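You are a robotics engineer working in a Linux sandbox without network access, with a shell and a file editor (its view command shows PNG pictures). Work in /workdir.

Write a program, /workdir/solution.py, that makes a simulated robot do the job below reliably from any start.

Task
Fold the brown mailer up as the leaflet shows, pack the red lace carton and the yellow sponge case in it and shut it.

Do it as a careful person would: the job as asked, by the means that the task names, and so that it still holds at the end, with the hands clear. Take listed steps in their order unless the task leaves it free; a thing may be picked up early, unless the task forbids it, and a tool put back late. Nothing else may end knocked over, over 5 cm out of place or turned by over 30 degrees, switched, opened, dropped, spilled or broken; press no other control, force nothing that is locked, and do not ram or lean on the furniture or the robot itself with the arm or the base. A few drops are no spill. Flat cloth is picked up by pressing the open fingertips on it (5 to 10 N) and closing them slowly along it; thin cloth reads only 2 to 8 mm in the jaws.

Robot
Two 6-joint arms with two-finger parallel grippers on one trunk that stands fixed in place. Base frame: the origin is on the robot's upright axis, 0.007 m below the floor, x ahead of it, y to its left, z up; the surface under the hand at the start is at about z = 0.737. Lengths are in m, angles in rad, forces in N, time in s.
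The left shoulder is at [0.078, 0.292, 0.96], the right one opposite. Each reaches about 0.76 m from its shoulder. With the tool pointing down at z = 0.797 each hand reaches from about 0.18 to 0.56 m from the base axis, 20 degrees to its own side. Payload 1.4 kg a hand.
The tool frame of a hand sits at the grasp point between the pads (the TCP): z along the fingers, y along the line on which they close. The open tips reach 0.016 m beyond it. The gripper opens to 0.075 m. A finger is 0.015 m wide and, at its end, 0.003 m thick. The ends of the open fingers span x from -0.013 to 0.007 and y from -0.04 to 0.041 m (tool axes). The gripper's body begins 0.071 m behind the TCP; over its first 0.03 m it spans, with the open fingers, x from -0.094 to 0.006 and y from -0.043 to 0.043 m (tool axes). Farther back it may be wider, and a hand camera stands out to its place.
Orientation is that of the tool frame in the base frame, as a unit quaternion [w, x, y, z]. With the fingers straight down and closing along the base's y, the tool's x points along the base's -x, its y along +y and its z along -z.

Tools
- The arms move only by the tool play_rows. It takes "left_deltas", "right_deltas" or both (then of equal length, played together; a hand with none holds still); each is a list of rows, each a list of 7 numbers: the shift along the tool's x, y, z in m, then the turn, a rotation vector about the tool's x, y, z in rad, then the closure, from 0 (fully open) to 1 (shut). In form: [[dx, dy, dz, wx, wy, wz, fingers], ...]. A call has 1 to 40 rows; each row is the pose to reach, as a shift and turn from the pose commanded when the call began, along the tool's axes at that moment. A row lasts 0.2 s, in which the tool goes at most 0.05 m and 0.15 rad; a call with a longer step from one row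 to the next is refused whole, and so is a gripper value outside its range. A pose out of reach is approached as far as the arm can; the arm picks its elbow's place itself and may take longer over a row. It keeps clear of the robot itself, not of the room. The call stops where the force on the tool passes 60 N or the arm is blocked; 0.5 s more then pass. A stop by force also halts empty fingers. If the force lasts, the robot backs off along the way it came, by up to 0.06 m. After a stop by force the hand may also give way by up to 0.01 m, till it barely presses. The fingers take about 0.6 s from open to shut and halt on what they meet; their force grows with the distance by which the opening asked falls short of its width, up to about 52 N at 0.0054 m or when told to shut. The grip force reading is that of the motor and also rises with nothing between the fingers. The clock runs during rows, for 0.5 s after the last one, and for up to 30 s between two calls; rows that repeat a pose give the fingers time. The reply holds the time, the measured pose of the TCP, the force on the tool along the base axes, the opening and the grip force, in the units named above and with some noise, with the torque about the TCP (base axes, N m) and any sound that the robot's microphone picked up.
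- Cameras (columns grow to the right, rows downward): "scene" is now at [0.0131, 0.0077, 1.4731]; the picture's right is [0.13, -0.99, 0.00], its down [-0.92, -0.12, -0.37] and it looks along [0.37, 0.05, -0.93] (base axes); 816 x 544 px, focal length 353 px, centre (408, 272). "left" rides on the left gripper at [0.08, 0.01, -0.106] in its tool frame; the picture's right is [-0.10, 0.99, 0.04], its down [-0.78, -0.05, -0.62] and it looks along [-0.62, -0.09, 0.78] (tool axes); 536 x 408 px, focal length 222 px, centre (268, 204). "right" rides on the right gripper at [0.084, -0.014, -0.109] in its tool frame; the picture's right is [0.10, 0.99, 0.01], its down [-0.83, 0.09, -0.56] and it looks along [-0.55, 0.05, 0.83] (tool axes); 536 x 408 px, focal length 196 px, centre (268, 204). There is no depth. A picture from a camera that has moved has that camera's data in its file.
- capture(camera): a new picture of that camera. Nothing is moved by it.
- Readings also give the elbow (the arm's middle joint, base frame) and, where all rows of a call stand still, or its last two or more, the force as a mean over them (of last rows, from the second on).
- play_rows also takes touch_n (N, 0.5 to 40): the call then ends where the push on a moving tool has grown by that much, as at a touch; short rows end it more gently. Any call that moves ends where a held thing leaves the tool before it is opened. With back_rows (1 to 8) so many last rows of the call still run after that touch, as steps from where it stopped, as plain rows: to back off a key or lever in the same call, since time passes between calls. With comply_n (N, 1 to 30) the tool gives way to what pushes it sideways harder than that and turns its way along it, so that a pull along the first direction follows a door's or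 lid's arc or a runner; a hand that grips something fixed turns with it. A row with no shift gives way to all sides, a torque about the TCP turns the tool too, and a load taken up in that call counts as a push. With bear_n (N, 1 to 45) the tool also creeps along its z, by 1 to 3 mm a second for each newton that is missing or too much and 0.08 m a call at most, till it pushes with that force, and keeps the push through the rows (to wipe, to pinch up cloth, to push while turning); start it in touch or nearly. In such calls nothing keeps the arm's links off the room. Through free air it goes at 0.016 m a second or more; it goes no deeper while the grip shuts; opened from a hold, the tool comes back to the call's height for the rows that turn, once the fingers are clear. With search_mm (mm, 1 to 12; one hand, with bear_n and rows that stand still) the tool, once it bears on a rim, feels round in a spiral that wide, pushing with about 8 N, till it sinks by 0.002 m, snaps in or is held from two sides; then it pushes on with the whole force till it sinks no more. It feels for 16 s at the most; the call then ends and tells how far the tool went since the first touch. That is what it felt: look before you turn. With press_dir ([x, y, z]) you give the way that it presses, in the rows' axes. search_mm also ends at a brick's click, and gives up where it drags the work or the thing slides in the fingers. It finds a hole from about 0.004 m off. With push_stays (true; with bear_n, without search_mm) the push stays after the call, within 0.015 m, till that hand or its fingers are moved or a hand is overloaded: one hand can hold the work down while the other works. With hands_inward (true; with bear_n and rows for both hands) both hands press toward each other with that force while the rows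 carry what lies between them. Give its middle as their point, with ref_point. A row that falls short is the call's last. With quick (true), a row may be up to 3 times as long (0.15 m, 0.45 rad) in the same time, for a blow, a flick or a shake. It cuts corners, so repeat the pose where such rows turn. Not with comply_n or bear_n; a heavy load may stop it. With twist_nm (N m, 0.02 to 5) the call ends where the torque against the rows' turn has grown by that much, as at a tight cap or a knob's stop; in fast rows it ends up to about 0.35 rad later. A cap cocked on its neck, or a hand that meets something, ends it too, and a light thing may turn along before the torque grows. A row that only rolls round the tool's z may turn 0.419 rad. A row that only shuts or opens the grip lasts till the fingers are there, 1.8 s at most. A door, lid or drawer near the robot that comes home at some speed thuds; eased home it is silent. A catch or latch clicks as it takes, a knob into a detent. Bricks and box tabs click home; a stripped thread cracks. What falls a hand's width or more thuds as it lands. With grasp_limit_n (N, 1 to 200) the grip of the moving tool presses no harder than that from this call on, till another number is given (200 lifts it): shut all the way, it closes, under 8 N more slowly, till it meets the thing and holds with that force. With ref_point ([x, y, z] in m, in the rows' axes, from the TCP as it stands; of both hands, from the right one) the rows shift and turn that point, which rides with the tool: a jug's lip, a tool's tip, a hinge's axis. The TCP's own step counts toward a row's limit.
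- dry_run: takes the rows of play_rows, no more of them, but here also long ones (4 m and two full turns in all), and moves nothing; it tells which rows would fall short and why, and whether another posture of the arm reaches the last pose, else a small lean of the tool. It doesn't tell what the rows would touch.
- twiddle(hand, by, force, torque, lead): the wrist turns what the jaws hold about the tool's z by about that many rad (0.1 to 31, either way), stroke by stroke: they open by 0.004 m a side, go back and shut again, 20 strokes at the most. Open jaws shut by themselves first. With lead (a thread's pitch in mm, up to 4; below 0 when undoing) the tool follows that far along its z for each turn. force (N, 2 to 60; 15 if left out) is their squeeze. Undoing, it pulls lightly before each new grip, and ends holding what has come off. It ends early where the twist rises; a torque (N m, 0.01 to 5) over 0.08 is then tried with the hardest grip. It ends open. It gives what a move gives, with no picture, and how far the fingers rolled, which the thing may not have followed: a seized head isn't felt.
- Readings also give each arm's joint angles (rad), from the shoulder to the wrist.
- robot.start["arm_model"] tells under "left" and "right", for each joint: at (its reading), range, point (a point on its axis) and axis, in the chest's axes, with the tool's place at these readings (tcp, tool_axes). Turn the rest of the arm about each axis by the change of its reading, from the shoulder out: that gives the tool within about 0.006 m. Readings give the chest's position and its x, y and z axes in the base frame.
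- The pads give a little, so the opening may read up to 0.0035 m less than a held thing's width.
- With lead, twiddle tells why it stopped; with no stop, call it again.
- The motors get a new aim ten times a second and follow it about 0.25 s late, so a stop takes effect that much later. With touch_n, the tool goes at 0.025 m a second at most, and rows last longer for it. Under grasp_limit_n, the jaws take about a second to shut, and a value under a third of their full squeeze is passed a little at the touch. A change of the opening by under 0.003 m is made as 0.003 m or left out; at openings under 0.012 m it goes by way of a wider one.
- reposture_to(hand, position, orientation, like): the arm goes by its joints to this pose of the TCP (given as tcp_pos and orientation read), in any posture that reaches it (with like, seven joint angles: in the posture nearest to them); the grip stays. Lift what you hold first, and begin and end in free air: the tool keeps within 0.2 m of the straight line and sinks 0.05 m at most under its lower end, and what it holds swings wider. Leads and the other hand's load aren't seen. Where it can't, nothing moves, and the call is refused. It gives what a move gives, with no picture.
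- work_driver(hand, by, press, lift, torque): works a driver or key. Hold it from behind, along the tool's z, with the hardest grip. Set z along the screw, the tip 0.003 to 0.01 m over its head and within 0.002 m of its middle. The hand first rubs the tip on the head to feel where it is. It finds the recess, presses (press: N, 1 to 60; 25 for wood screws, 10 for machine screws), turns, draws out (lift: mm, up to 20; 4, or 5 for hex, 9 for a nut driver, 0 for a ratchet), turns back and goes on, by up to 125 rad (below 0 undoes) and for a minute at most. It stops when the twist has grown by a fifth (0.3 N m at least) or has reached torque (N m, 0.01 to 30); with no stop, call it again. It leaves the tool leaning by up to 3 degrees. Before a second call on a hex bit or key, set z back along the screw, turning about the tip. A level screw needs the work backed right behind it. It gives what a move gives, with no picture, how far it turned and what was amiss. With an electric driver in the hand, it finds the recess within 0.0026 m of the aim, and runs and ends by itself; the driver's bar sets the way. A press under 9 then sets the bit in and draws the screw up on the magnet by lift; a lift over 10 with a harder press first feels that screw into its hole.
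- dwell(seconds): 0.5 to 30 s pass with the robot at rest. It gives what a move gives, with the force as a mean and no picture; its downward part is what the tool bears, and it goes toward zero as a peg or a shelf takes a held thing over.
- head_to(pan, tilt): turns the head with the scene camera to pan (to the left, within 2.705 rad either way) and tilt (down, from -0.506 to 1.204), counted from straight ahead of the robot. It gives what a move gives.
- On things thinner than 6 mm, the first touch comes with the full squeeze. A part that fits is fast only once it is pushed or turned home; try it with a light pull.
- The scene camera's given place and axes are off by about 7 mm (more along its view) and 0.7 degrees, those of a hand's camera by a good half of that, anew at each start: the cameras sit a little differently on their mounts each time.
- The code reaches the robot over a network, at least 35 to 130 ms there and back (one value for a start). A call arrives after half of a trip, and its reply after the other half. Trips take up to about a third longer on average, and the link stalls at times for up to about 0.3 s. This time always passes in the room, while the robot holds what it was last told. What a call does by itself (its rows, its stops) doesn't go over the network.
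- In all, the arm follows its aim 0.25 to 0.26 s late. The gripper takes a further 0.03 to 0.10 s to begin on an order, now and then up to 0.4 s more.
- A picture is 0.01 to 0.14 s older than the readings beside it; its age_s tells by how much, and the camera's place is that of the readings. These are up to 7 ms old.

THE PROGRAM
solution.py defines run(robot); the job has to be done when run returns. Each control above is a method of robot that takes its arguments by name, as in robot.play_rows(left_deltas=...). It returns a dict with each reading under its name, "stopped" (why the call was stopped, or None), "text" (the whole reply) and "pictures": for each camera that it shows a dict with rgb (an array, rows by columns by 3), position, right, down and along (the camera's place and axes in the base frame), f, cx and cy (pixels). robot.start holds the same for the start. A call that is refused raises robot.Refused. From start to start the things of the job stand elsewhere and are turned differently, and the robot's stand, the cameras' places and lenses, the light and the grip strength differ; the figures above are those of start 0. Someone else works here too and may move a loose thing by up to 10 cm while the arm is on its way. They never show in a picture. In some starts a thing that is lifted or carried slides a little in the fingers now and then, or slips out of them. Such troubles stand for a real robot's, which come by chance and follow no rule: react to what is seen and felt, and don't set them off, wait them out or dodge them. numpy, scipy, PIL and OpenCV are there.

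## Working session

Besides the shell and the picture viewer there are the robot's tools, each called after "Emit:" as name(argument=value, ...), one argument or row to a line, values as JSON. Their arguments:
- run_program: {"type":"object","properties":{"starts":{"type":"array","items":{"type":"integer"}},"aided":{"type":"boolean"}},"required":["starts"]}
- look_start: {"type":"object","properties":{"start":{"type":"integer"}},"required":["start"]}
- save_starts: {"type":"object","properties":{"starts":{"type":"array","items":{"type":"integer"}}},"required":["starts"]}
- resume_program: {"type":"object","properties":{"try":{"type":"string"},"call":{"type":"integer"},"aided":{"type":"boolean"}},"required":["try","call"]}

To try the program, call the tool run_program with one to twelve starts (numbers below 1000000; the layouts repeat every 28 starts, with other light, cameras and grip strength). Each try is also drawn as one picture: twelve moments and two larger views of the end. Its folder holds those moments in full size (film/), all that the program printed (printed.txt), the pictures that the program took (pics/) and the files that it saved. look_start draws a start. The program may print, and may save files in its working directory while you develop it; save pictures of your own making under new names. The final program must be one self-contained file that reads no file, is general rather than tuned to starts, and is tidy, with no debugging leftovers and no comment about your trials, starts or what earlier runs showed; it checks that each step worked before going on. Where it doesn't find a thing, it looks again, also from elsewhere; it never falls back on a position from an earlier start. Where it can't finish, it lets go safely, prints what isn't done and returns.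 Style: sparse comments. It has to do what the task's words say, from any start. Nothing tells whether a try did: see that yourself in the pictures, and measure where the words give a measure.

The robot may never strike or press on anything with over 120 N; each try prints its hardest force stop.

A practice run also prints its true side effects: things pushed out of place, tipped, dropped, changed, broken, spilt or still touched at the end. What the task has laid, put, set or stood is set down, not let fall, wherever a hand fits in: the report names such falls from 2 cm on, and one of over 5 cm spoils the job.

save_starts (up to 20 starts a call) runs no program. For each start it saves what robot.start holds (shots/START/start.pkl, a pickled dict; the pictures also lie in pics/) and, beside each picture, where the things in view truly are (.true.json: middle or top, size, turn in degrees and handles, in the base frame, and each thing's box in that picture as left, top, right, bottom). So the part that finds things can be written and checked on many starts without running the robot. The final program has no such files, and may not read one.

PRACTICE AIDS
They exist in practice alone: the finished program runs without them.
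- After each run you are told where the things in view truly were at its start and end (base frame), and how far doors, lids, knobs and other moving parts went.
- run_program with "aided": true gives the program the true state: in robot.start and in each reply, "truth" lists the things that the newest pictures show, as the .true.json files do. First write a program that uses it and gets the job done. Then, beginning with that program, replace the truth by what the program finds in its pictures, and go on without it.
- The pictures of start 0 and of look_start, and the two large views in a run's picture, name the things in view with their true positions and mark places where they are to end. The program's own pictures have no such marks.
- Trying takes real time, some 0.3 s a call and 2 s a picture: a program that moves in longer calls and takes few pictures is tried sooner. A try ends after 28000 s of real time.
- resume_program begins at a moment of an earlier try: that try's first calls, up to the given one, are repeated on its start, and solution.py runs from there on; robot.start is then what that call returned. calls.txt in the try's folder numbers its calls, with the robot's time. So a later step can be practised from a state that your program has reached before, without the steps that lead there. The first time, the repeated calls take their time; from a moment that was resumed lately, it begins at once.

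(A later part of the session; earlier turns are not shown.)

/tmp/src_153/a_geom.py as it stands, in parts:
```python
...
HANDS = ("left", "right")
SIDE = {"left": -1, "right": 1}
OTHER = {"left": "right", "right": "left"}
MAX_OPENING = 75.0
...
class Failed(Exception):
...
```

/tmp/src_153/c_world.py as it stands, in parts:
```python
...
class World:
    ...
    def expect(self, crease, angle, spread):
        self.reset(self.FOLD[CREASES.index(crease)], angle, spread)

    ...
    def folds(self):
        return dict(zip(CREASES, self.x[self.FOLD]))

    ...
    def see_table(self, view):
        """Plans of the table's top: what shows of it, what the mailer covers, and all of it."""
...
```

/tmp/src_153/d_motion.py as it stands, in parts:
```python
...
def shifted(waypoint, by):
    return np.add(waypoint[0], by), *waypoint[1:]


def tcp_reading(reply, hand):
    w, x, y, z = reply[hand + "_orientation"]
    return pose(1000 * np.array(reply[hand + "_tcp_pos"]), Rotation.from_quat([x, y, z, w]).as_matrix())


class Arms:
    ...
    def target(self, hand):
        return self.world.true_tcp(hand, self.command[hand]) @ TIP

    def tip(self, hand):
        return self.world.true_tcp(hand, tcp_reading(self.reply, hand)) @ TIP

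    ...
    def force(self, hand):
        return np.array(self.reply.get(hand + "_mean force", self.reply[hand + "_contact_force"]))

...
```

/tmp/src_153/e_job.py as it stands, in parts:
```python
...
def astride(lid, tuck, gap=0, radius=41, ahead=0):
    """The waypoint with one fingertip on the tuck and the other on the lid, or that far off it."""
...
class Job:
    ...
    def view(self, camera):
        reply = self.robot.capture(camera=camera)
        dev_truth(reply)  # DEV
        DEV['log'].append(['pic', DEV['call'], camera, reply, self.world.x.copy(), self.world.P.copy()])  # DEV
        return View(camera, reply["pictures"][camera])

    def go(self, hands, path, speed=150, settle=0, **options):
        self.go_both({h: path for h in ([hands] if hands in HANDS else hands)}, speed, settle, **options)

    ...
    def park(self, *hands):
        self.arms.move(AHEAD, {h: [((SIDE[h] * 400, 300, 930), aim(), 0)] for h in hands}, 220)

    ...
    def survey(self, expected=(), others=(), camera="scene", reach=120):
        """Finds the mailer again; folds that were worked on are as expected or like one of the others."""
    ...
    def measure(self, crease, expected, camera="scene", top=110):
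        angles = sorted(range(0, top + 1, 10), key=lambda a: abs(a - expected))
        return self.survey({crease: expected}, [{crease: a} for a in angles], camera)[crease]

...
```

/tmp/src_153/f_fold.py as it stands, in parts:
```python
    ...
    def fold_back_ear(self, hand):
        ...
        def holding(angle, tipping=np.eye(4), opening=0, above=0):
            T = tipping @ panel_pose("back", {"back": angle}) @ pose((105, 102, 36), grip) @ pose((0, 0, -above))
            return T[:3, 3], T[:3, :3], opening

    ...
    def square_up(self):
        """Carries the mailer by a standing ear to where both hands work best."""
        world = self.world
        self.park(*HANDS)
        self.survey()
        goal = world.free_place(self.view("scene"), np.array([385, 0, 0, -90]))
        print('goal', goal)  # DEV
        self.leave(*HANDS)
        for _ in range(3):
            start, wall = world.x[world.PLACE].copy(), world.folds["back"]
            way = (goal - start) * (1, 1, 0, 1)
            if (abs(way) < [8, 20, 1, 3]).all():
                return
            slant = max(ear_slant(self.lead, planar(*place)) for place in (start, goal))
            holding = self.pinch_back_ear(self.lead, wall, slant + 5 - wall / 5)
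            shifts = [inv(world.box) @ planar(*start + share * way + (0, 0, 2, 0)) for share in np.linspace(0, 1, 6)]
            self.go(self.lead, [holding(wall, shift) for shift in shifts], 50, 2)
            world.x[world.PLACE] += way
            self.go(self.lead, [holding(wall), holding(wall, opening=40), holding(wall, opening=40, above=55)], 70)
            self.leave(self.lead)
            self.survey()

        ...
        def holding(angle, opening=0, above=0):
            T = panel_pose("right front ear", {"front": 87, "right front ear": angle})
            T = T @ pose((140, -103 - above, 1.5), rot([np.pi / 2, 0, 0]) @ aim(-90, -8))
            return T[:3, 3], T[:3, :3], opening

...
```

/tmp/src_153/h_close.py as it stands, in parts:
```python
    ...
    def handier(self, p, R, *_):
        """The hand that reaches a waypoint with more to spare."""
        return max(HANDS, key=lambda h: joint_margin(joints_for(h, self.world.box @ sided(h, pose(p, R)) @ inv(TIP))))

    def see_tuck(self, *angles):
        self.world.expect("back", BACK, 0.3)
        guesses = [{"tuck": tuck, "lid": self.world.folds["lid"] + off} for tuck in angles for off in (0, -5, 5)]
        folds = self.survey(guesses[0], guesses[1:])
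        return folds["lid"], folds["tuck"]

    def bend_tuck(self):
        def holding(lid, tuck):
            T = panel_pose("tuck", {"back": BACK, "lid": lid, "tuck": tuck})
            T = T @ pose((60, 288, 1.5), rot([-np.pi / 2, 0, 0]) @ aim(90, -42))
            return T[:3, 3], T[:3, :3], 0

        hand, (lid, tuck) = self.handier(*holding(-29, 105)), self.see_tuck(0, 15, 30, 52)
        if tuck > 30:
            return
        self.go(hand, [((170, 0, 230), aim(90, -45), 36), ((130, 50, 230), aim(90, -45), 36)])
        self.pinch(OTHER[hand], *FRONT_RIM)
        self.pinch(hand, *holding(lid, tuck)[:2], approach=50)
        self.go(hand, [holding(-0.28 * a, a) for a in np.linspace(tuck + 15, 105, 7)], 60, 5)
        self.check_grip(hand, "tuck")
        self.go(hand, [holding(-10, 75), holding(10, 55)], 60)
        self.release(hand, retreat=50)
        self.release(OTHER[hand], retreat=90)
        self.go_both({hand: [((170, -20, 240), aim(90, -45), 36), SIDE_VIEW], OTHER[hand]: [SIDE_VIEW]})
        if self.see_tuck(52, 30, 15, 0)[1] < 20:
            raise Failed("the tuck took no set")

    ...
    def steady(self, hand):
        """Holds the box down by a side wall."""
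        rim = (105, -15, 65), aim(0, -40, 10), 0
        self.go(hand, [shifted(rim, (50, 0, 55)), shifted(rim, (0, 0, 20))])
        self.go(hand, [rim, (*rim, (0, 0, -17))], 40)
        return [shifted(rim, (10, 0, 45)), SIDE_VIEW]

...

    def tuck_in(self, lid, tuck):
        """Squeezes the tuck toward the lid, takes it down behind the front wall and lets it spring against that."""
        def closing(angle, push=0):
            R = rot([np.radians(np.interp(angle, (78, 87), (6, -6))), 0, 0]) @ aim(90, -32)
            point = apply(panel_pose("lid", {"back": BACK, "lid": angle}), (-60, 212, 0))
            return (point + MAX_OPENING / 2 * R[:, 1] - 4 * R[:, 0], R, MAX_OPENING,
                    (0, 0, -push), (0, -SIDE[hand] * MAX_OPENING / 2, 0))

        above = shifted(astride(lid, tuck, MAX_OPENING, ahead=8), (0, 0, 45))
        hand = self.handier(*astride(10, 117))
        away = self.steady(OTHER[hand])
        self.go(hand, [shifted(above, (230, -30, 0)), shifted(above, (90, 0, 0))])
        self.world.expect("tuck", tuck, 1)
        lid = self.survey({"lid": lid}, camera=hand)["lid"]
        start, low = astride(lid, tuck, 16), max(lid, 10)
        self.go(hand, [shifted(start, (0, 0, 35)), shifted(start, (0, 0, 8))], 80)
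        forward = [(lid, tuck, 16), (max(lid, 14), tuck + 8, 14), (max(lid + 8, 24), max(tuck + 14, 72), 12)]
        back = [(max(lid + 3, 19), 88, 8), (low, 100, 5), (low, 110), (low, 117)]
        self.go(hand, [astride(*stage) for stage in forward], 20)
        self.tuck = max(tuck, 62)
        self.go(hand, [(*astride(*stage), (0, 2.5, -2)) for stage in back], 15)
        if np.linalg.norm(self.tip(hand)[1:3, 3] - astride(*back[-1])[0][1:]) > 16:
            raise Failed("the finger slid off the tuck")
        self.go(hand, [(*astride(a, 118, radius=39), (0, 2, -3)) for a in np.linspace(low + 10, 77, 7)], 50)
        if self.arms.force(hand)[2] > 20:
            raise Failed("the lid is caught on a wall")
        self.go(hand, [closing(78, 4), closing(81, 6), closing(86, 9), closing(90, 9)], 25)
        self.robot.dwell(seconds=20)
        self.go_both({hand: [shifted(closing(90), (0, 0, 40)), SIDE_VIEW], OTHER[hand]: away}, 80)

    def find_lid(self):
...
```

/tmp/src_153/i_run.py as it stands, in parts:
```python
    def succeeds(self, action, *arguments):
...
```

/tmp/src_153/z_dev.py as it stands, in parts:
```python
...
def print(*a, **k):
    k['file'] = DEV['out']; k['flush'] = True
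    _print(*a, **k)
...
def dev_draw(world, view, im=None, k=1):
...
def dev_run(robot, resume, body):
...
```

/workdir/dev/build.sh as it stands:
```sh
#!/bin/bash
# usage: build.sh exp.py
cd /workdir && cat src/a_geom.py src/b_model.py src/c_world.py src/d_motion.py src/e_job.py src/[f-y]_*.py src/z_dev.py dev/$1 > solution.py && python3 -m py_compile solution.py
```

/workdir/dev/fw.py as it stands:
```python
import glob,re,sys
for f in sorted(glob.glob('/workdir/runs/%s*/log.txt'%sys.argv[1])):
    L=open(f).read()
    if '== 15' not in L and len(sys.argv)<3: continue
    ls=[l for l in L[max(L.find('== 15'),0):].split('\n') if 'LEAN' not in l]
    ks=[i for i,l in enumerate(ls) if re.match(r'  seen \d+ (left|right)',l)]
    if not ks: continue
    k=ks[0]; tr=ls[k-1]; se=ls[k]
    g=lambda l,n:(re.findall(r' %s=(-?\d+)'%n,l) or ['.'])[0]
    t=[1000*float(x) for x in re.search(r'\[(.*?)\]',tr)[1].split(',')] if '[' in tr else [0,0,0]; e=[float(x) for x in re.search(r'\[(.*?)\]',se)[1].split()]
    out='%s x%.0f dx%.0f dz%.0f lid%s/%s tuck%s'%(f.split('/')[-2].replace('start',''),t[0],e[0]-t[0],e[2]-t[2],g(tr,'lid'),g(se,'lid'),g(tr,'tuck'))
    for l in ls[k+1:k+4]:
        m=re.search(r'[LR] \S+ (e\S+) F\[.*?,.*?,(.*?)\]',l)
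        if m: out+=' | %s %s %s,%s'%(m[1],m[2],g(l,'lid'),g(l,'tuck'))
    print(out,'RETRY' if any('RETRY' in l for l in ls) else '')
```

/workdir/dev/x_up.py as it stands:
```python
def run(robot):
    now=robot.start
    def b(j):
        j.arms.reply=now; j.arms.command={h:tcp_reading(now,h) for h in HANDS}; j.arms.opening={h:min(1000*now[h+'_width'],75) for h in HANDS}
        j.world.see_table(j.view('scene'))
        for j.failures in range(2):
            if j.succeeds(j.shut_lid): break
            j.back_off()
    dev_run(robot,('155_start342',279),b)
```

```bash
cd /workdir; python3 - <<'E'
def sub(p,a,b):
    s=open(p).read(); assert s.count(a)==1,(p,a); open(p,'w').write(s.replace(a,b))
sub('src/f_fold.py',"""            self.go(self.lead, [holding(wall, shift) for shift in shifts], 50, 2)
""","""            mirror = np.diag([SIDE[self.lead], 1, 1, 1])
            self.go(self.lead, [holding(wall, mirror @ shift @ mirror) for shift in shifts], 50, 2)
""")
sub('src/f_fold.py',"""        world = self.world
        self.park(*HANDS)
        self.survey()
        goal =""","""        world = self.world
        if self.failures and world.folds["back"] < 10 and self.measure(self.lead + " back ear", 87) < 75:
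            self.fold_back_ear(self.lead)
        self.park(*HANDS)
        self.survey()
        goal =""")
sub('src/h_close.py',"self.see_tuck(52, 30, 15, 0)[1] < 20","self.see_tuck(52, 0)[1] < 20")
sub('src/h_close.py',"""        back = [(max(lid + 3, 19), 88, 8),""","""        if self.failures % 2:
            forward[1:] = [(lid + 5, 75, 18), (lid + 9, 90, 18), (max(lid + 8, 22), 85, 10)]
        back = [(max(lid + 3, 19), 88, 8),""")
sub('src/h_close.py',"""        self.tuck = max(tuck, 62)
""","""        if self.arms.force(hand)[2] > 11:
            raise Failed("a finger is caught on the tuck's crease")
        self.tuck = max(tuck, 62)
""")
E
sed -i 's/for j.failures in range(2)/for j.failures in (1,)/' dev/x_up.py; dev/build.sh x_up.py
```

```text
(no output)
```

Emit:
resume_program(
  try="154_start342",
  call=283,
  aided=true,
)

```text
start 342: the program ran to its end; ended at 701 s after 22 calls; force stops 0; side effects: none; picture: runs/157_start342/film.png
truly, at the start (base frame, m): brown mailer middle [0.342, 0.086, 0.727], turned -87.0 degrees; red lace carton middle [0.283, 0.425, 0.735], turned -29.0 degrees; brown mailer inside top [0.346, 0.087, 0.729], turned -87.0 degrees; yellow sponge case middle [0.356, -0.25, 0.735], turned -2.0 degrees; brown mailer right front ear middle [0.253, -0.054, 0.727], turned to -0.0 degrees (shut 90.0, open 0.0); brown mailer right outer wall middle [0.35, -0.053, 0.727], turned to 0.0 degrees (shut 90.0, open 0.0); brown mailer front wall middle [0.244, 0.08, 0.727], turned to 0.0 degrees (shut 90.0, open 0.0); brown mailer right wall top middle [0.352, -0.088, 0.727], turned to 0.0 degrees (shut 90.0, open 0.0); brown mailer left wall top middle [0.331, 0.261, 0.727], turned to 0.0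 degrees (shut 90.0, open 0.0); brown mailer left inner wall middle [0.329, 0.295, 0.727], turned to 0.0 degrees (shut 90.0, open 0.0); brown mailer left outer wall middle [0.334, 0.226, 0.727], turned to 0.0 degrees (shut 90.0, open 0.0); brown mailer right inner wall middle [0.354, -0.122, 0.727], turned to 0.0 degrees (shut 90.0, open 0.0); brown mailer left back ear middle [0.43, 0.227, 0.727], turned to 0.0 degrees (shut 90.0, open 0.0); brown mailer left front ear middle [0.237, 0.215, 0.727], turned to -0.0 degrees (shut 90.0, open 0.0); brown mailer right back ear middle [0.447, -0.042, 0.727], turned to 0.0 degrees (shut 90.0, open 0.0); brown mailer back wall middle [0.44, 0.092, 0.727], turned to -0.0 degrees (shut 90.0, open 0.0)
truly, at the end (base frame, m): brown mailer middle [0.363, 0.181, 0.727], turned -91.0 degrees; red lace carton middle [0.368, 0.221, 0.738], turned 0.0 degrees; brown mailer inside top [0.367, 0.181, 0.729], turned -91.0 degrees; yellow sponge case middle [0.374, 0.141, 0.738], turned -1.0 degrees; brown mailer right lid wing middle [0.376, 0.082, 0.838], turned to 87.0 degrees (shut 90.0, open 0.0); brown mailer left lid wing middle [0.378, 0.279, 0.838], turned to 86.4 degrees (shut 90.0, open 0.0); brown mailer right wall top middle [0.361, 0.076, 0.79], turned to 89.6 degrees (shut 90.0, open 0.0); brown mailer left wall top middle [0.364, 0.286, 0.79], turned to 90.6 degrees (shut 90.0, open 0.0); brown mailer right outer wall middle [0.361, 0.072, 0.759], turned to 89.6 degrees (shut 90.0, open 0.0); brown mailer left outer wall middle [0.364, 0.289, 0.759], turned to 89.6 degrees (shut 90.0, open 0.0); brown mailer right inner wall middle [0.361, 0.079, 0.759], turned to 89.8 degrees (shut 90.0, open 0.0); brown mailer left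 inner wall middle [0.364, 0.282, 0.759], turned to 88.7 degrees (shut 90.0, open 0.0); brown mailer lid middle [0.398, 0.18, 0.848], turned to 26.9 degrees (shut 90.0, open 0.0); brown mailer tuck flap middle [0.341, 0.181, 0.911], turned to 51.0 degrees (shut 90.0, open 0.0); brown mailer front wall middle [0.296, 0.182, 0.758], turned to 90.2 degrees (shut 90.0, open 0.0); brown mailer back wall middle [0.429, 0.18, 0.759], turned to 90.6 degrees (shut 90.0, open 0.0)
truly, parts that move: brown mailer right front ear turns from 90 (shut) to 0 (open) degrees: -0 at the start, -0 to -0 on the way, -0 at the end; brown mailer right outer wall turns from 90 (shut) to 0 (open) degrees: 0 at the start, 0 to 90.4 on the way, 89.6 at the end; brown mailer front wall turns from 90 (shut) to 0 (open) degrees: 0 at the start, 0 to 90.2 on the way, 90.2 at the end; brown mailer right wall top turns from 90 (shut) to 0 (open) degrees: 0 at the start, 0 to 89.6 on the way, 89.6 at the end; brown mailer left wall top turns from 90 (shut) to 0 (open) degrees: 0 at the start, 0 to 90.7 on the way, 90.6 at the end; brown mailer left inner wall turns from 90 (shut) to 0 (open) degrees: 0 at the start, 0 to 88.7 on the way, 88.7 at the end; brown mailer left outer wall turns from 90 (shut) to 0 (open) degrees: 0 at the start, 0 to 89.6 on the way, 89.6 at the end; brown mailer right inner wall turns from 90 (shut) to 0 (open) degrees: 0 at the start, 0 to 89.8 on the way, 89.8 at the end
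```

```bash
cd /workdir; cat runs/157_start342/log.txt | sed -E 's/ t[0-9]+ \|//; s/ (L|R)(fe|be|outer|top|inner)=[0-9]+//g' | grep -v 'LEAN\|TRUE' | cut -c1-130 | tail -n +8 | head -16
```

```text
  seen 3 left 191 of 239 [432.5  46.2 730.9 -87.7] front=91 back=91 lid=2 tuck=52 Lwing=88 Rwing=84
#287 L [71,51,229] e[0,0,0] F[-5,-8,-2] w49 
#288 L [74,13,176] e[2,9,1] F[2,6,2] w56 lid=11
#289 L [71,39,171] e[1,5,2] F[2,1,2] w39 lid=3 tuck=42
#290 L [74,-12,99] e[7,25,32] F[-7,-6,15] w48 BOX[0.434,0.046,0.727] -88.0 0 back=87 lid=54 tuck=60 Lwing=88 Rwing=89
#291 L [70,-1,98] e[15,60,35] F[3,-10,47] w75 BOX[0.436,0.047,0.727] -89.0 0 back=85 lid=34 tuck=79 Lwing=87 Rwing=87
#293 L [-170,-80,180] e[0,0,0] F[-1,3,0] w75 | R [169,-79,179] e[-1,1,-1] F[-1,-5,-1] w74 BOX[0.364,0.176,0.727] -93.0 0 back=90 l
  MOVED? [-64 120   0 -12]
  seen 4 scene 275 of 408 [362.1 179.7 731.3 -92.9] front=90 back=90 lid=78 tuck=92 Lwing=88 Rwing=84
  seen 5 scene 0 of 381 [432.5  46.2 730.9 -87.7] front=91 back=91 lid=88 tuck=92 Lwing=88 Rwing=84
#295 L [-170,-82,179] e[1,-1,1] F[1,-1,2] w75 BOX[0.363,0.181,0.727] -91.0 0 lid=27
  seen 6 left 131 of 430 [355.2 184.5 731.3 -90.5] front=91 back=91 lid=27 tuck=48 Lwing=88 Rwing=84
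RETRY shut_lid the tuck came out again
#297 L [-168,-68,179] e[0,0,0] F[0,-1,0] w75 | R [311,8,178] e[0,0,0] F[0,0,0] w74 
#298 L [-182,-69,203] e[2,-1,-2] F[1,1,-1] w75 
#299 R [331,9,199] e[2,0,-2] F[-1,-2,-3] w74 
```

```bash
cd /workdir; cat > dev/x_up.py <<'E'
def run(robot):
    now=robot.start
    def b(j):
        j.arms.reply=now; j.arms.command={h:tcp_reading(now,h) for h in HANDS}; j.arms.opening={h:min(1000*now[h+'_width'],75) for h in HANDS}
        j.world.see_table(j.view('scene'))
        lid,tuck=j.find_lid()
        above = shifted(astride(lid, tuck, MAX_OPENING, ahead=8), (0, 0, 45))
        hand = j.handier(*astride(10, 117))
        away = j.steady(OTHER[hand])
        j.go(hand, [shifted(above, (230, -30, 0)), shifted(above, (90, 0, 0))])
        j.world.expect("tuck", tuck, 1)
        lid = j.survey({"lid": lid}, camera=hand)["lid"]
        start=astride(lid, tuck, 16); tiles=[]
        for path in ([shifted(start, (0, 0, 35)), shifted(start, (0, 0, 8))],[start],[astride(8,56,15)],[astride(14,60,14)]):
            j.go(hand,path,30)
            v=j.view(hand); tiles.append(dev_draw(j.world,v)[60:340,100:440])
        cv2.imwrite('steps.png',cv2.resize(np.vstack([np.hstack(tiles[:2]),np.hstack(tiles[2:])])[...,::-1],None,fx=1.7,fy=1.7))
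    dev_run(robot,('155_start342',279),b)
E
dev/build.sh x_up.py
```

```text
(no output)
```

Emit:
resume_program(
  try="154_start342",
  call=283,
  aided=true,
)

```text
start 342: the program ran to its end; ended at 650 s after 15 calls; force stops 0; side effects: mailer flap is still touched; mailer right roll is still touched; picture: runs/158_start342/film.png
truly, at the start (base frame, m): brown mailer middle [0.342, 0.086, 0.727], turned -87.0 degrees; red lace carton middle [0.283, 0.425, 0.735], turned -29.0 degrees; brown mailer inside top [0.346, 0.087, 0.729], turned -87.0 degrees; yellow sponge case middle [0.356, -0.25, 0.735], turned -2.0 degrees; brown mailer right front ear middle [0.253, -0.054, 0.727], turned to -0.0 degrees (shut 90.0, open 0.0); brown mailer right outer wall middle [0.35, -0.053, 0.727], turned to 0.0 degrees (shut 90.0, open 0.0); brown mailer front wall middle [0.244, 0.08, 0.727], turned to 0.0 degrees (shut 90.0, open 0.0); brown mailer right wall top middle [0.352, -0.088, 0.727], turned to 0.0 degrees (shut 90.0, open 0.0); brown mailer left wall top middle [0.331, 0.261, 0.727], turned to 0.0 degrees (shut 90.0, open 0.0); brown mailer left inner wall middle [0.329, 0.295, 0.727], turned to 0.0 degrees (shut 90.0, open 0.0); brown mailer left outer wall middle [0.334, 0.226, 0.727], turned to 0.0 degrees (shut 90.0, open 0.0); brown mailer right inner wall middle [0.354, -0.122, 0.727], turned to 0.0 degrees (shut 90.0, open 0.0); brown mailer left back ear middle [0.43, 0.227, 0.727], turned to 0.0 degrees (shut 90.0, open 0.0); brown mailer left front ear middle [0.237, 0.215, 0.727], turned to -0.0 degrees (shut 90.0, open 0.0); brown mailer right back ear middle [0.447, -0.042, 0.727], turned to 0.0 degrees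 (shut 90.0, open 0.0); brown mailer back wall middle [0.44, 0.092, 0.727], turned to -0.0 degrees (shut 90.0, open 0.0)
truly, at the end (base frame, m): brown mailer middle [0.435, 0.046, 0.727], turned -88.0 degrees; red lace carton middle [0.439, 0.087, 0.738], turned 2.0 degrees; brown mailer inside top [0.439, 0.047, 0.729], turned -88.0 degrees; yellow sponge case middle [0.449, 0.008, 0.738], turned 1.0 degrees; brown mailer right wall top middle [0.438, -0.058, 0.79], turned to 89.6 degrees (shut 90.0, open 0.0); brown mailer right outer wall middle [0.438, -0.062, 0.759], turned to 90.4 degrees (shut 90.0, open 0.0); brown mailer right inner wall middle [0.438, -0.054, 0.759], turned to 89.8 degrees (shut 90.0, open 0.0); brown mailer tuck flap middle [0.467, 0.047, 0.935], turned to 51.2 degrees (shut 90.0, open 0.0); brown mailer right lid wing middle [0.474, -0.051, 0.854], turned to 87.1 degrees (shut 90.0, open 0.0); brown mailer lid middle [0.495, 0.048, 0.855], turned to 4.0 degrees (shut 90.0, open 0.0); brown mailer front wall middle [0.369, 0.045, 0.758], turned to 90.2 degrees (shut 90.0, open 0.0); brown mailer back wall middle [0.501, 0.048, 0.759], turned to 90.7 degrees (shut 90.0, open 0.0); brown mailer left lid wing middle [0.469, 0.146, 0.854], turned to 86.5 degrees (shut 90.0, open 0.0); brown mailer left wall top middle [0.432, 0.152, 0.79], turned to 90.7 degrees (shut 90.0, open 0.0); brown mailer left inner wall middle [0.432, 0.148, 0.759], turned to 88.7 degrees (shut 90.0, open 0.0); brown mailer left outer wall middle [0.432, 0.155, 0.759], turned to 89.6 degrees (shut 90.0, open 0.0)
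truly, parts that move: brown mailer right front ear turns from 90 (shut) to 0 (open) degrees: -0 at the start, -0 to -0 on the way, -0 at the end; brown mailer right outer wall turns from 90 (shut) to 0 (open) degrees: 0 at the start, 0 to 90.4 on the way, 90.4 at the end; brown mailer front wall turns from 90 (shut) to 0 (open) degrees: 0 at the start, 0 to 90.2 on the way, 90.2 at the end; brown mailer right wall top turns from 90 (shut) to 0 (open) degrees: 0 at the start, 0 to 89.6 on the way, 89.6 at the end; brown mailer left wall top turns from 90 (shut) to 0 (open) degrees: 0 at the start, 0 to 90.7 on the way, 90.7 at the end; brown mailer left inner wall turns from 90 (shut) to 0 (open) degrees: 0 at the start, 0 to 88.7 on the way, 88.7 at the end; brown mailer left outer wall turns from 90 (shut) to 0 (open) degrees: 0 at the start, 0 to 89.6 on the way, 89.6 at the end; brown mailer right inner wall turns from 90 (shut) to 0 (open) degrees: 0 at the start, 0 to 89.8 on the way, 89.8 at the end
```

```bash
cd /workdir; cat runs/158_start342/log.txt | sed -E 's/ t[0-9]+ \|//; s/ (L|R)(fe|be|outer|top|inner)=[0-9]+//g' | grep -v 'LEAN\|TRUE' | cut -c1-130 | tail -n 6
```

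```text
#285 L [-16,65,271] e[3,1,-1] F[-5,-8,-4] w75 
  seen 3 left 185 of 238 [432.6  47.5 730.9 -87.9] front=91 back=91 lid=2 tuck=52 Lwing=88 Rwing=84
#287 L [72,51,229] e[0,0,0] F[-2,-3,-2] w49 
#289 L [71,51,221] e[-1,0,0] F[6,9,2] w49 
#291 L [71,32,212] e[-1,-2,-2] F[6,9,3] w49 
#293 L [73,21,205] e[2,3,1] F[5,9,4] w52 lid=4
```

View /workdir/runs/158_start342/steps.png

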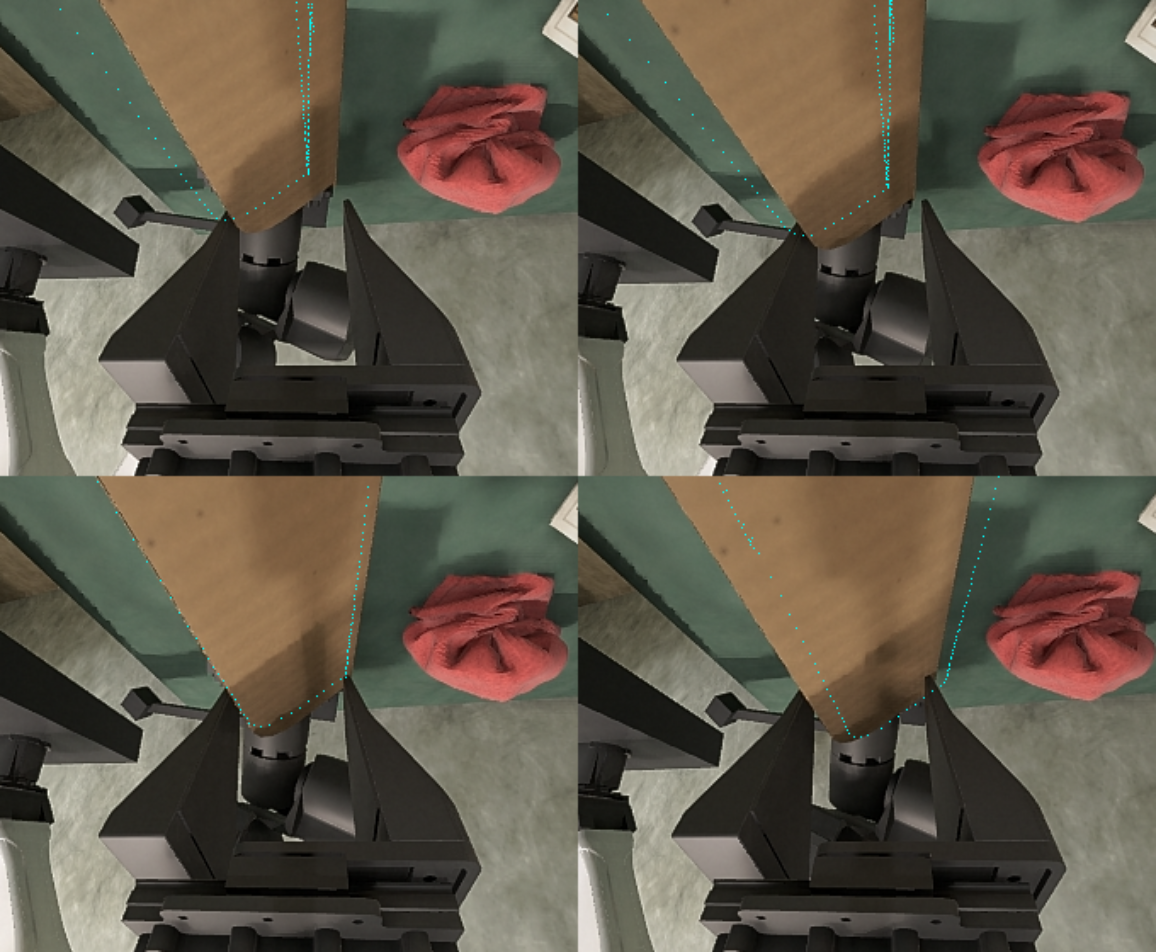

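```bash
cd /workdir; python3 - <<'E'
def sub(p,a,b):
    s=open(p).read(); assert s.count(a)==1,(p,a); open(p,'w').write(s.replace(a,b))
sub('src/h_close.py',"""        if self.failures % 2:
            forward[1:] = [(lid + 5, 75, 18), (lid + 9, 90, 18), (max(lid + 8, 22), 85, 10)]
""","")
sub('src/h_close.py',"start, low = astride(lid, tuck, 16), max(lid, 10)","start, low = astride(lid, tuck, 20, 26), max(lid, 10)")
sub('src/h_close.py',"forward = [(lid, tuck, 16), (max(lid, 14)","forward = [(max(lid, 14)")
sub('src/h_close.py',"self.go(hand, [astride(*stage) for stage in forward], 20)","self.go(hand, [start] + [astride(*stage) for stage in forward], 20)")
sub('src/h_close.py',"if self.arms.force(hand)[2] > 11:","if self.held_up(hand) > 10:")
sub('src/h_close.py',"""    def tuck_in(self""","""    def held_up(self, hand):
        return (self.tip(hand) - self.target(hand))[2, 3]

    def tuck_in(self""")
E
cat > dev/x_up.py <<'E'
def run(robot):
    now=robot.start
    def b(j):
        j.arms.reply=now; j.arms.command={h:tcp_reading(now,h) for h in HANDS}; j.arms.opening={h:min(1000*now[h+'_width'],75) for h in HANDS}
        j.world.see_table(j.view('scene'))
        print('OK' if j.succeeds(j.shut_lid) else 'NO')
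    dev_run(robot,('155_start342',279),b)
E
dev/build.sh x_up.py; sed -i 's/ls\[k+1:k+4\]/ls[k+2:k+5]/' dev/fw.py; python3 dev/fw.py '[01]' | awk -F'|' 'NF==4{print $1 "|" $2 "|" $4}' | sed -E 's/ dx.*tuck[0-9.]+ \|/ |/' | tail -40 | awk '{printf "%s%s",$0,(NR%2?"   ":"\n")}'
```

```text
060_5 x389 | e[0,1,1] -1 .,. | e[-1,-3,0] 2 .,55    062_24 x395 | e[-1,0,0] 0 .,. | e[1,-2,-1] 0 .,54 
062_8 x384 | e[1,0,1] 1 .,. | e[-2,-2,1] 1 .,54    065_22 x400 | e[0,1,0] -1 .,. | e[0,1,-1] -2 .,. RETRY
065_4 x427 | e[0,0,0] 0 .,. | e[0,0,-1] -3 .,. RETRY   068_0 x392 | e[0,0,0] 0 .,. | e[0,0,0] -3 .,. RETRY
072_10 x385 | e[1,-4,1] 1 58,59 | e[1,-10,-3] 1 59,80 RETRY   078_18 x398 | e[-1,0,0] -2 .,. | e[2,0,0] -2 .,. RETRY
089_123 x446 | e[1,1,0] 2 .,. | e[1,0,-1] -2 .,. RETRY   092_123 x420 | e[-1,-1,-1] 0 78,. | e[0,0,-1] -2 48,. RETRY
095_138 x445 | e[0,0,0] 0 .,52 | e[0,0,-2] -3 55,. RETRY   096_138 x415 | e[0,0,0] 2 .,. | e[0,-1,-4] -2 .,. RETRY
097_138 x438 | e[-12,1,15] 14 .,. | e[4,-2,2] 6 84,71 RETRY   098_138 x438 | e[-12,1,14] 15 .,. | e[0,-1,0] -2 -20,48 
099_141 x436 | e[0,1,0] 0 .,. | e[0,-1,-1] -2 .,. RETRY   099_146 x441 | e[0,0,1] 0 .,. | e[0,-1,-1] -4 .,. RETRY
099_147 x396 | e[0,-1,-1] 2 .,. | e[1,-1,-2] -2 .,. RETRY   101_147 x413 | e[-2,2,-1] 4 28,67 | e[1,12,17] 14 73,103 
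102_146 x432 | e[1,2,7] 3 19,74 | e[5,2,10] 6 76,120    103_147 x413 | e[3,0,2] 0 25,74 | e[3,5,13] 11 74,115 
104_138 x418 | e[2,1,2] 3 24,76 | e[9,12,19] 4 63,134    105_148 x386 | e[-1,2,2] 0 24,74 | e[-5,2,7] 13 78,119 
105_149 x402 | e[0,1,0] 3 27,70 | e[-3,3,6] 12 80,123    105_150 x408 | e[-5,4,3] 3 23,73 | e[-7,2,8] 9 77,115 
105_151 x402 | e[-4,1,1] 3 24,73 | e[-8,1,9] 14 78,115    105_152 x425 | e[-2,1,-1] 4 23,78 | e[-6,0,8] 9 75,121 
105_153 x433 | e[3,0,1] 4 24,72 | e[7,-1,7] 6 76,124    105_154 x405 | e[-2,1,2] 3 23,75 | e[-5,2,7] 10 78,121 
105_155 x414 | e[0,1,1] 4 24,74 | e[-4,2,9] 7 80,118    105_156 x409 | e[-1,4,1] 4 23,73 | e[-7,3,9] 10 75,119 
105_157 x400 | e[0,1,0] 3 20,81 | e[2,2,7] 12 79,119    126_285 x402 | e[0,2,0] 3 25,71 | e[-4,4,6] 6 77,124 
136_292 x434 | e[-2,3,2] 4 25,72 | e[-5,3,8] 11 80,122    136_298 x409 | e[-2,4,3] 4 24,72 | e[-6,3,13] 10 75,113 
141_293 x388 | e[-4,2,2] 2 22,76 | e[-6,1,8] 9 77,120    141_298 x401 | e[-2,1,-1] 4 26,68 | e[5,6,15] 14 72,106 
142_292 x439 | e[-2,3,2] 4 25,73 | e[-4,2,7] 11 81,123    142_295 x414 | e[-2,4,3] 4 20,79 | e[-4,1,7] 12 80,. RETRY
142_298 x408 | e[-2,3,1] 3 25,72 | e[-7,5,12] 12 75,.    155_331 x427 | e[-3,3,3] 3 24,75 | e[-6,2,10] 11 80,. 
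```

Emit:
resume_program(
  try="154_start342",
  call=283,
  aided=true,
)

```text
start 342: the program ran to its end; ended at 699 s after 24 calls; force stops 0; side effects: none; picture: runs/159_start342/film.png
truly, at the start (base frame, m): brown mailer middle [0.342, 0.086, 0.727], turned -87.0 degrees; red lace carton middle [0.283, 0.425, 0.735], turned -29.0 degrees; brown mailer inside top [0.346, 0.087, 0.729], turned -87.0 degrees; yellow sponge case middle [0.356, -0.25, 0.735], turned -2.0 degrees; brown mailer right front ear middle [0.253, -0.054, 0.727], turned to -0.0 degrees (shut 90.0, open 0.0); brown mailer right outer wall middle [0.35, -0.053, 0.727], turned to 0.0 degrees (shut 90.0, open 0.0); brown mailer front wall middle [0.244, 0.08, 0.727], turned to 0.0 degrees (shut 90.0, open 0.0); brown mailer right wall top middle [0.352, -0.088, 0.727], turned to 0.0 degrees (shut 90.0, open 0.0); brown mailer left wall top middle [0.331, 0.261, 0.727], turned to 0.0 degrees (shut 90.0, open 0.0); brown mailer left inner wall middle [0.329, 0.295, 0.727], turned to 0.0 degrees (shut 90.0, open 0.0); brown mailer left outer wall middle [0.334, 0.226, 0.727], turned to 0.0 degrees (shut 90.0, open 0.0); brown mailer right inner wall middle [0.354, -0.122, 0.727], turned to 0.0 degrees (shut 90.0, open 0.0); brown mailer left back ear middle [0.43, 0.227, 0.727], turned to 0.0 degrees (shut 90.0, open 0.0); brown mailer left front ear middle [0.237, 0.215, 0.727], turned to -0.0 degrees (shut 90.0, open 0.0); brown mailer right back ear middle [0.447, -0.042, 0.727], turned to 0.0 degrees (shut 90.0, open 0.0); brown mailer back wall middle [0.44, 0.092, 0.727], turned to -0.0 degrees (shut 90.0, open 0.0)
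truly, at the end (base frame, m): brown mailer right wall top middle [0.438, -0.059, 0.79], turned to 89.6 degrees (shut 90.0, open 0.0); brown mailer left wall top middle [0.432, 0.152, 0.79], turned to 90.6 degrees (shut 90.0, open 0.0); brown mailer right lid wing middle [0.437, -0.051, 0.764], turned to 89.1 degrees (shut 90.0, open 0.0); brown mailer right outer wall middle [0.438, -0.062, 0.759], turned to 89.6 degrees (shut 90.0, open 0.0); brown mailer left lid wing middle [0.432, 0.144, 0.764], turned to 89.1 degrees (shut 90.0, open 0.0); brown mailer left outer wall middle [0.432, 0.155, 0.759], turned to 89.6 degrees (shut 90.0, open 0.0); brown mailer right inner wall middle [0.438, -0.055, 0.759], turned to 89.8 degrees (shut 90.0, open 0.0); brown mailer left inner wall middle [0.432, 0.148, 0.759], turned to 88.7 degrees (shut 90.0, open 0.0); brown mailer lid middle [0.435, 0.047, 0.788], turned to 90.9 degrees (shut 90.0, open 0.0); brown mailer front wall middle [0.368, 0.045, 0.758], turned to 89.2 degrees (shut 90.0, open 0.0); brown mailer tuck flap middle [0.371, 0.045, 0.757], turned to 88.8 degrees (shut 90.0, open 0.0); brown mailer back wall middle [0.501, 0.048, 0.759], turned to 91.2 degrees (shut 90.0, open 0.0); red t-shirt middle [0.707, -0.261, 0.757], its own corners (two of the hem, then the upper outer ends) [[0.629, -0.271, 0.727], [0.7, -0.258, 0.727], [0.763, -0.356, 0.727], [0.647, -0.188, 0.727]], the middle of its top edge [0.792, -0.278, 0.731], 20% lying open; lace holder middle [0.626, 0.486, 0.733], turned -86.0 degrees
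truly, parts that move: brown mailer right front ear turns from 90 (shut) to 0 (open) degrees: -0 at the start, -0 to -0 on the way, -0 at the end; brown mailer right outer wall turns from 90 (shut) to 0 (open) degrees: 0 at the start, 0 to 90.4 on the way, 89.6 at the end; brown mailer front wall turns from 90 (shut) to 0 (open) degrees: 0 at the start, 0 to 90.2 on the way, 89.2 at the end; brown mailer right wall top turns from 90 (shut) to 0 (open) degrees: 0 at the start, 0 to 89.6 on the way, 89.6 at the end; brown mailer left wall top turns from 90 (shut) to 0 (open) degrees: 0 at the start, 0 to 90.7 on the way, 90.6 at the end; brown mailer left inner wall turns from 90 (shut) to 0 (open) degrees: 0 at the start, 0 to 88.7 on the way, 88.7 at the end; brown mailer left outer wall turns from 90 (shut) to 0 (open) degrees: 0 at the start, 0 to 89.6 on the way, 89.6 at the end; brown mailer right inner wall turns from 90 (shut) to 0 (open) degrees: 0 at the start, 0 to 89.8 on the way, 89.8 at the end
```

```bash
cd /workdir; cat runs/159_start342/log.txt | sed -E 's/ t[0-9]+ \|//; s/ (L|R)(fe|be|outer|top|inner)=[0-9]+//g' | grep -v 'LEAN\|TRUE' | cut -c1-130 | tail -n +8 | head -18
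```

```text
  seen 3 left 182 of 237 [433.   48.6 730.9 -87.6] front=90 back=91 lid=2 tuck=52 Lwing=88 Rwing=84
#287 L [72,59,221] e[0,1,1] F[-5,-8,-2] w41 lid=4 tuck=63
#288 L [74,0,182] e[2,2,1] F[-4,-5,0] w56 lid=23 tuck=79
#289 L [71,25,172] e[2,-9,4] F[0,-3,4] w41 lid=13 tuck=115
#290 L [73,-33,73] e[6,4,6] F[2,-1,4] w44 lid=76 tuck=127 Lwing=89 Rwing=89
#291 L [64,-50,71] e[9,11,8] F[0,-1,10] w75 front=89 lid=91 tuck=89
#293 L [-170,-81,179] e[0,-1,-1] F[1,1,0] w75 | R [169,-80,179] e[-1,0,-1] F[0,-2,-3] w75 BOX[0.435,0.047,0.727] -89.0 0 
  seen 4 scene 336 of 374 [431.9  48.4 730.9 -87.7] front=90 back=92 lid=88 tuck=92 Lwing=88 Rwing=84
#295 L [-170,-81,179] e[0,-1,-1] F[-1,3,-1] w75 
  seen 5 left 405 of 463 [431.2  49.3 731.1 -87.4] front=92 back=93 lid=83 tuck=93 Lwing=88 Rwing=84
#297 L [-14,-46,116] e[1,-1,1] F[-2,-3,1] w0 
#298 L [-15,-47,65] e[9,3,9] F[-3,-4,14] w0 
#299 L [-170,-81,178] e[0,-1,-2] F[0,1,0] w75 
  seen 6 scene 361 of 402 [431.8  49.  731.1 -87.7] front=92 back=93 lid=90 tuck=87 Lwing=88 Rwing=84
#301 L [-171,-81,179] e[-1,-1,-1] F[1,-2,1] w75 
  seen 7 left 365 of 419 [432.1  51.1 731.2 -87. ] front=93 back=93 lid=92 tuck=92 Lwing=88 Rwing=84
OK
```

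```bash
cd /workdir; ls; cat dev/final.sh; wc -l src/*
```

```text
__pycache__
dev
pics
runs
shots
solution.py
src
start0
#!/bin/bash
cd /workdir && cat src/[a-i]_*.py src/j_main.txt | grep -v '# DEV' > solution.py && python3 -m py_compile solution.py && wc solution.py
  169 src/a_geom.py
   97 src/b_model.py
  322 src/c_world.py
  109 src/d_motion.py
  169 src/e_job.py
  312 src/f_fold.py
   78 src/g_pack.py
  166 src/h_close.py
   55 src/i_run.py
   14 src/j_main.txt
  106 src/z_dev.py
 1597 total
```

```bash
cd /workdir; diff -r /tmp/src_153 src
```

```text
diff -r /tmp/src_153/f_fold.py src/f_fold.py
59a60,61
>         if self.failures and world.folds["back"] < 10 and self.measure(self.lead + " back ear", 87) < 75:
>             self.fold_back_ear(self.lead)
73c75,76
<             self.go(self.lead, [holding(wall, shift) for shift in shifts], 50, 2)
---
>             mirror = np.diag([SIDE[self.lead], 1, 1, 1])
>             self.go(self.lead, [holding(wall, mirror @ shift @ mirror) for shift in shifts], 50, 2)
diff -r /tmp/src_153/h_close.py src/h_close.py
67c67
<         if self.see_tuck(52, 30, 15, 0)[1] < 20:
---
>         if self.see_tuck(52, 0)[1] < 20:
98a99,101
>     def held_up(self, hand):
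>         return (self.tip(hand) - self.target(hand))[2, 3]
> 
113c116
<         start, low = astride(lid, tuck, 16), max(lid, 10)
---
>         start, low = astride(lid, tuck, 20, 26), max(lid, 10)
115c118
<         forward = [(lid, tuck, 16), (max(lid, 14), tuck + 8, 14), (max(lid + 8, 24), max(tuck + 14, 72), 12)]
---
>         forward = [(max(lid, 14), tuck + 8, 14), (max(lid + 8, 24), max(tuck + 14, 72), 12)]
117c120,122
<         self.go(hand, [astride(*stage) for stage in forward], 20)
---
>         self.go(hand, [start] + [astride(*stage) for stage in forward], 20)
>         if self.held_up(hand) > 10:
>             raise Failed("a finger is caught on the tuck's crease")
```

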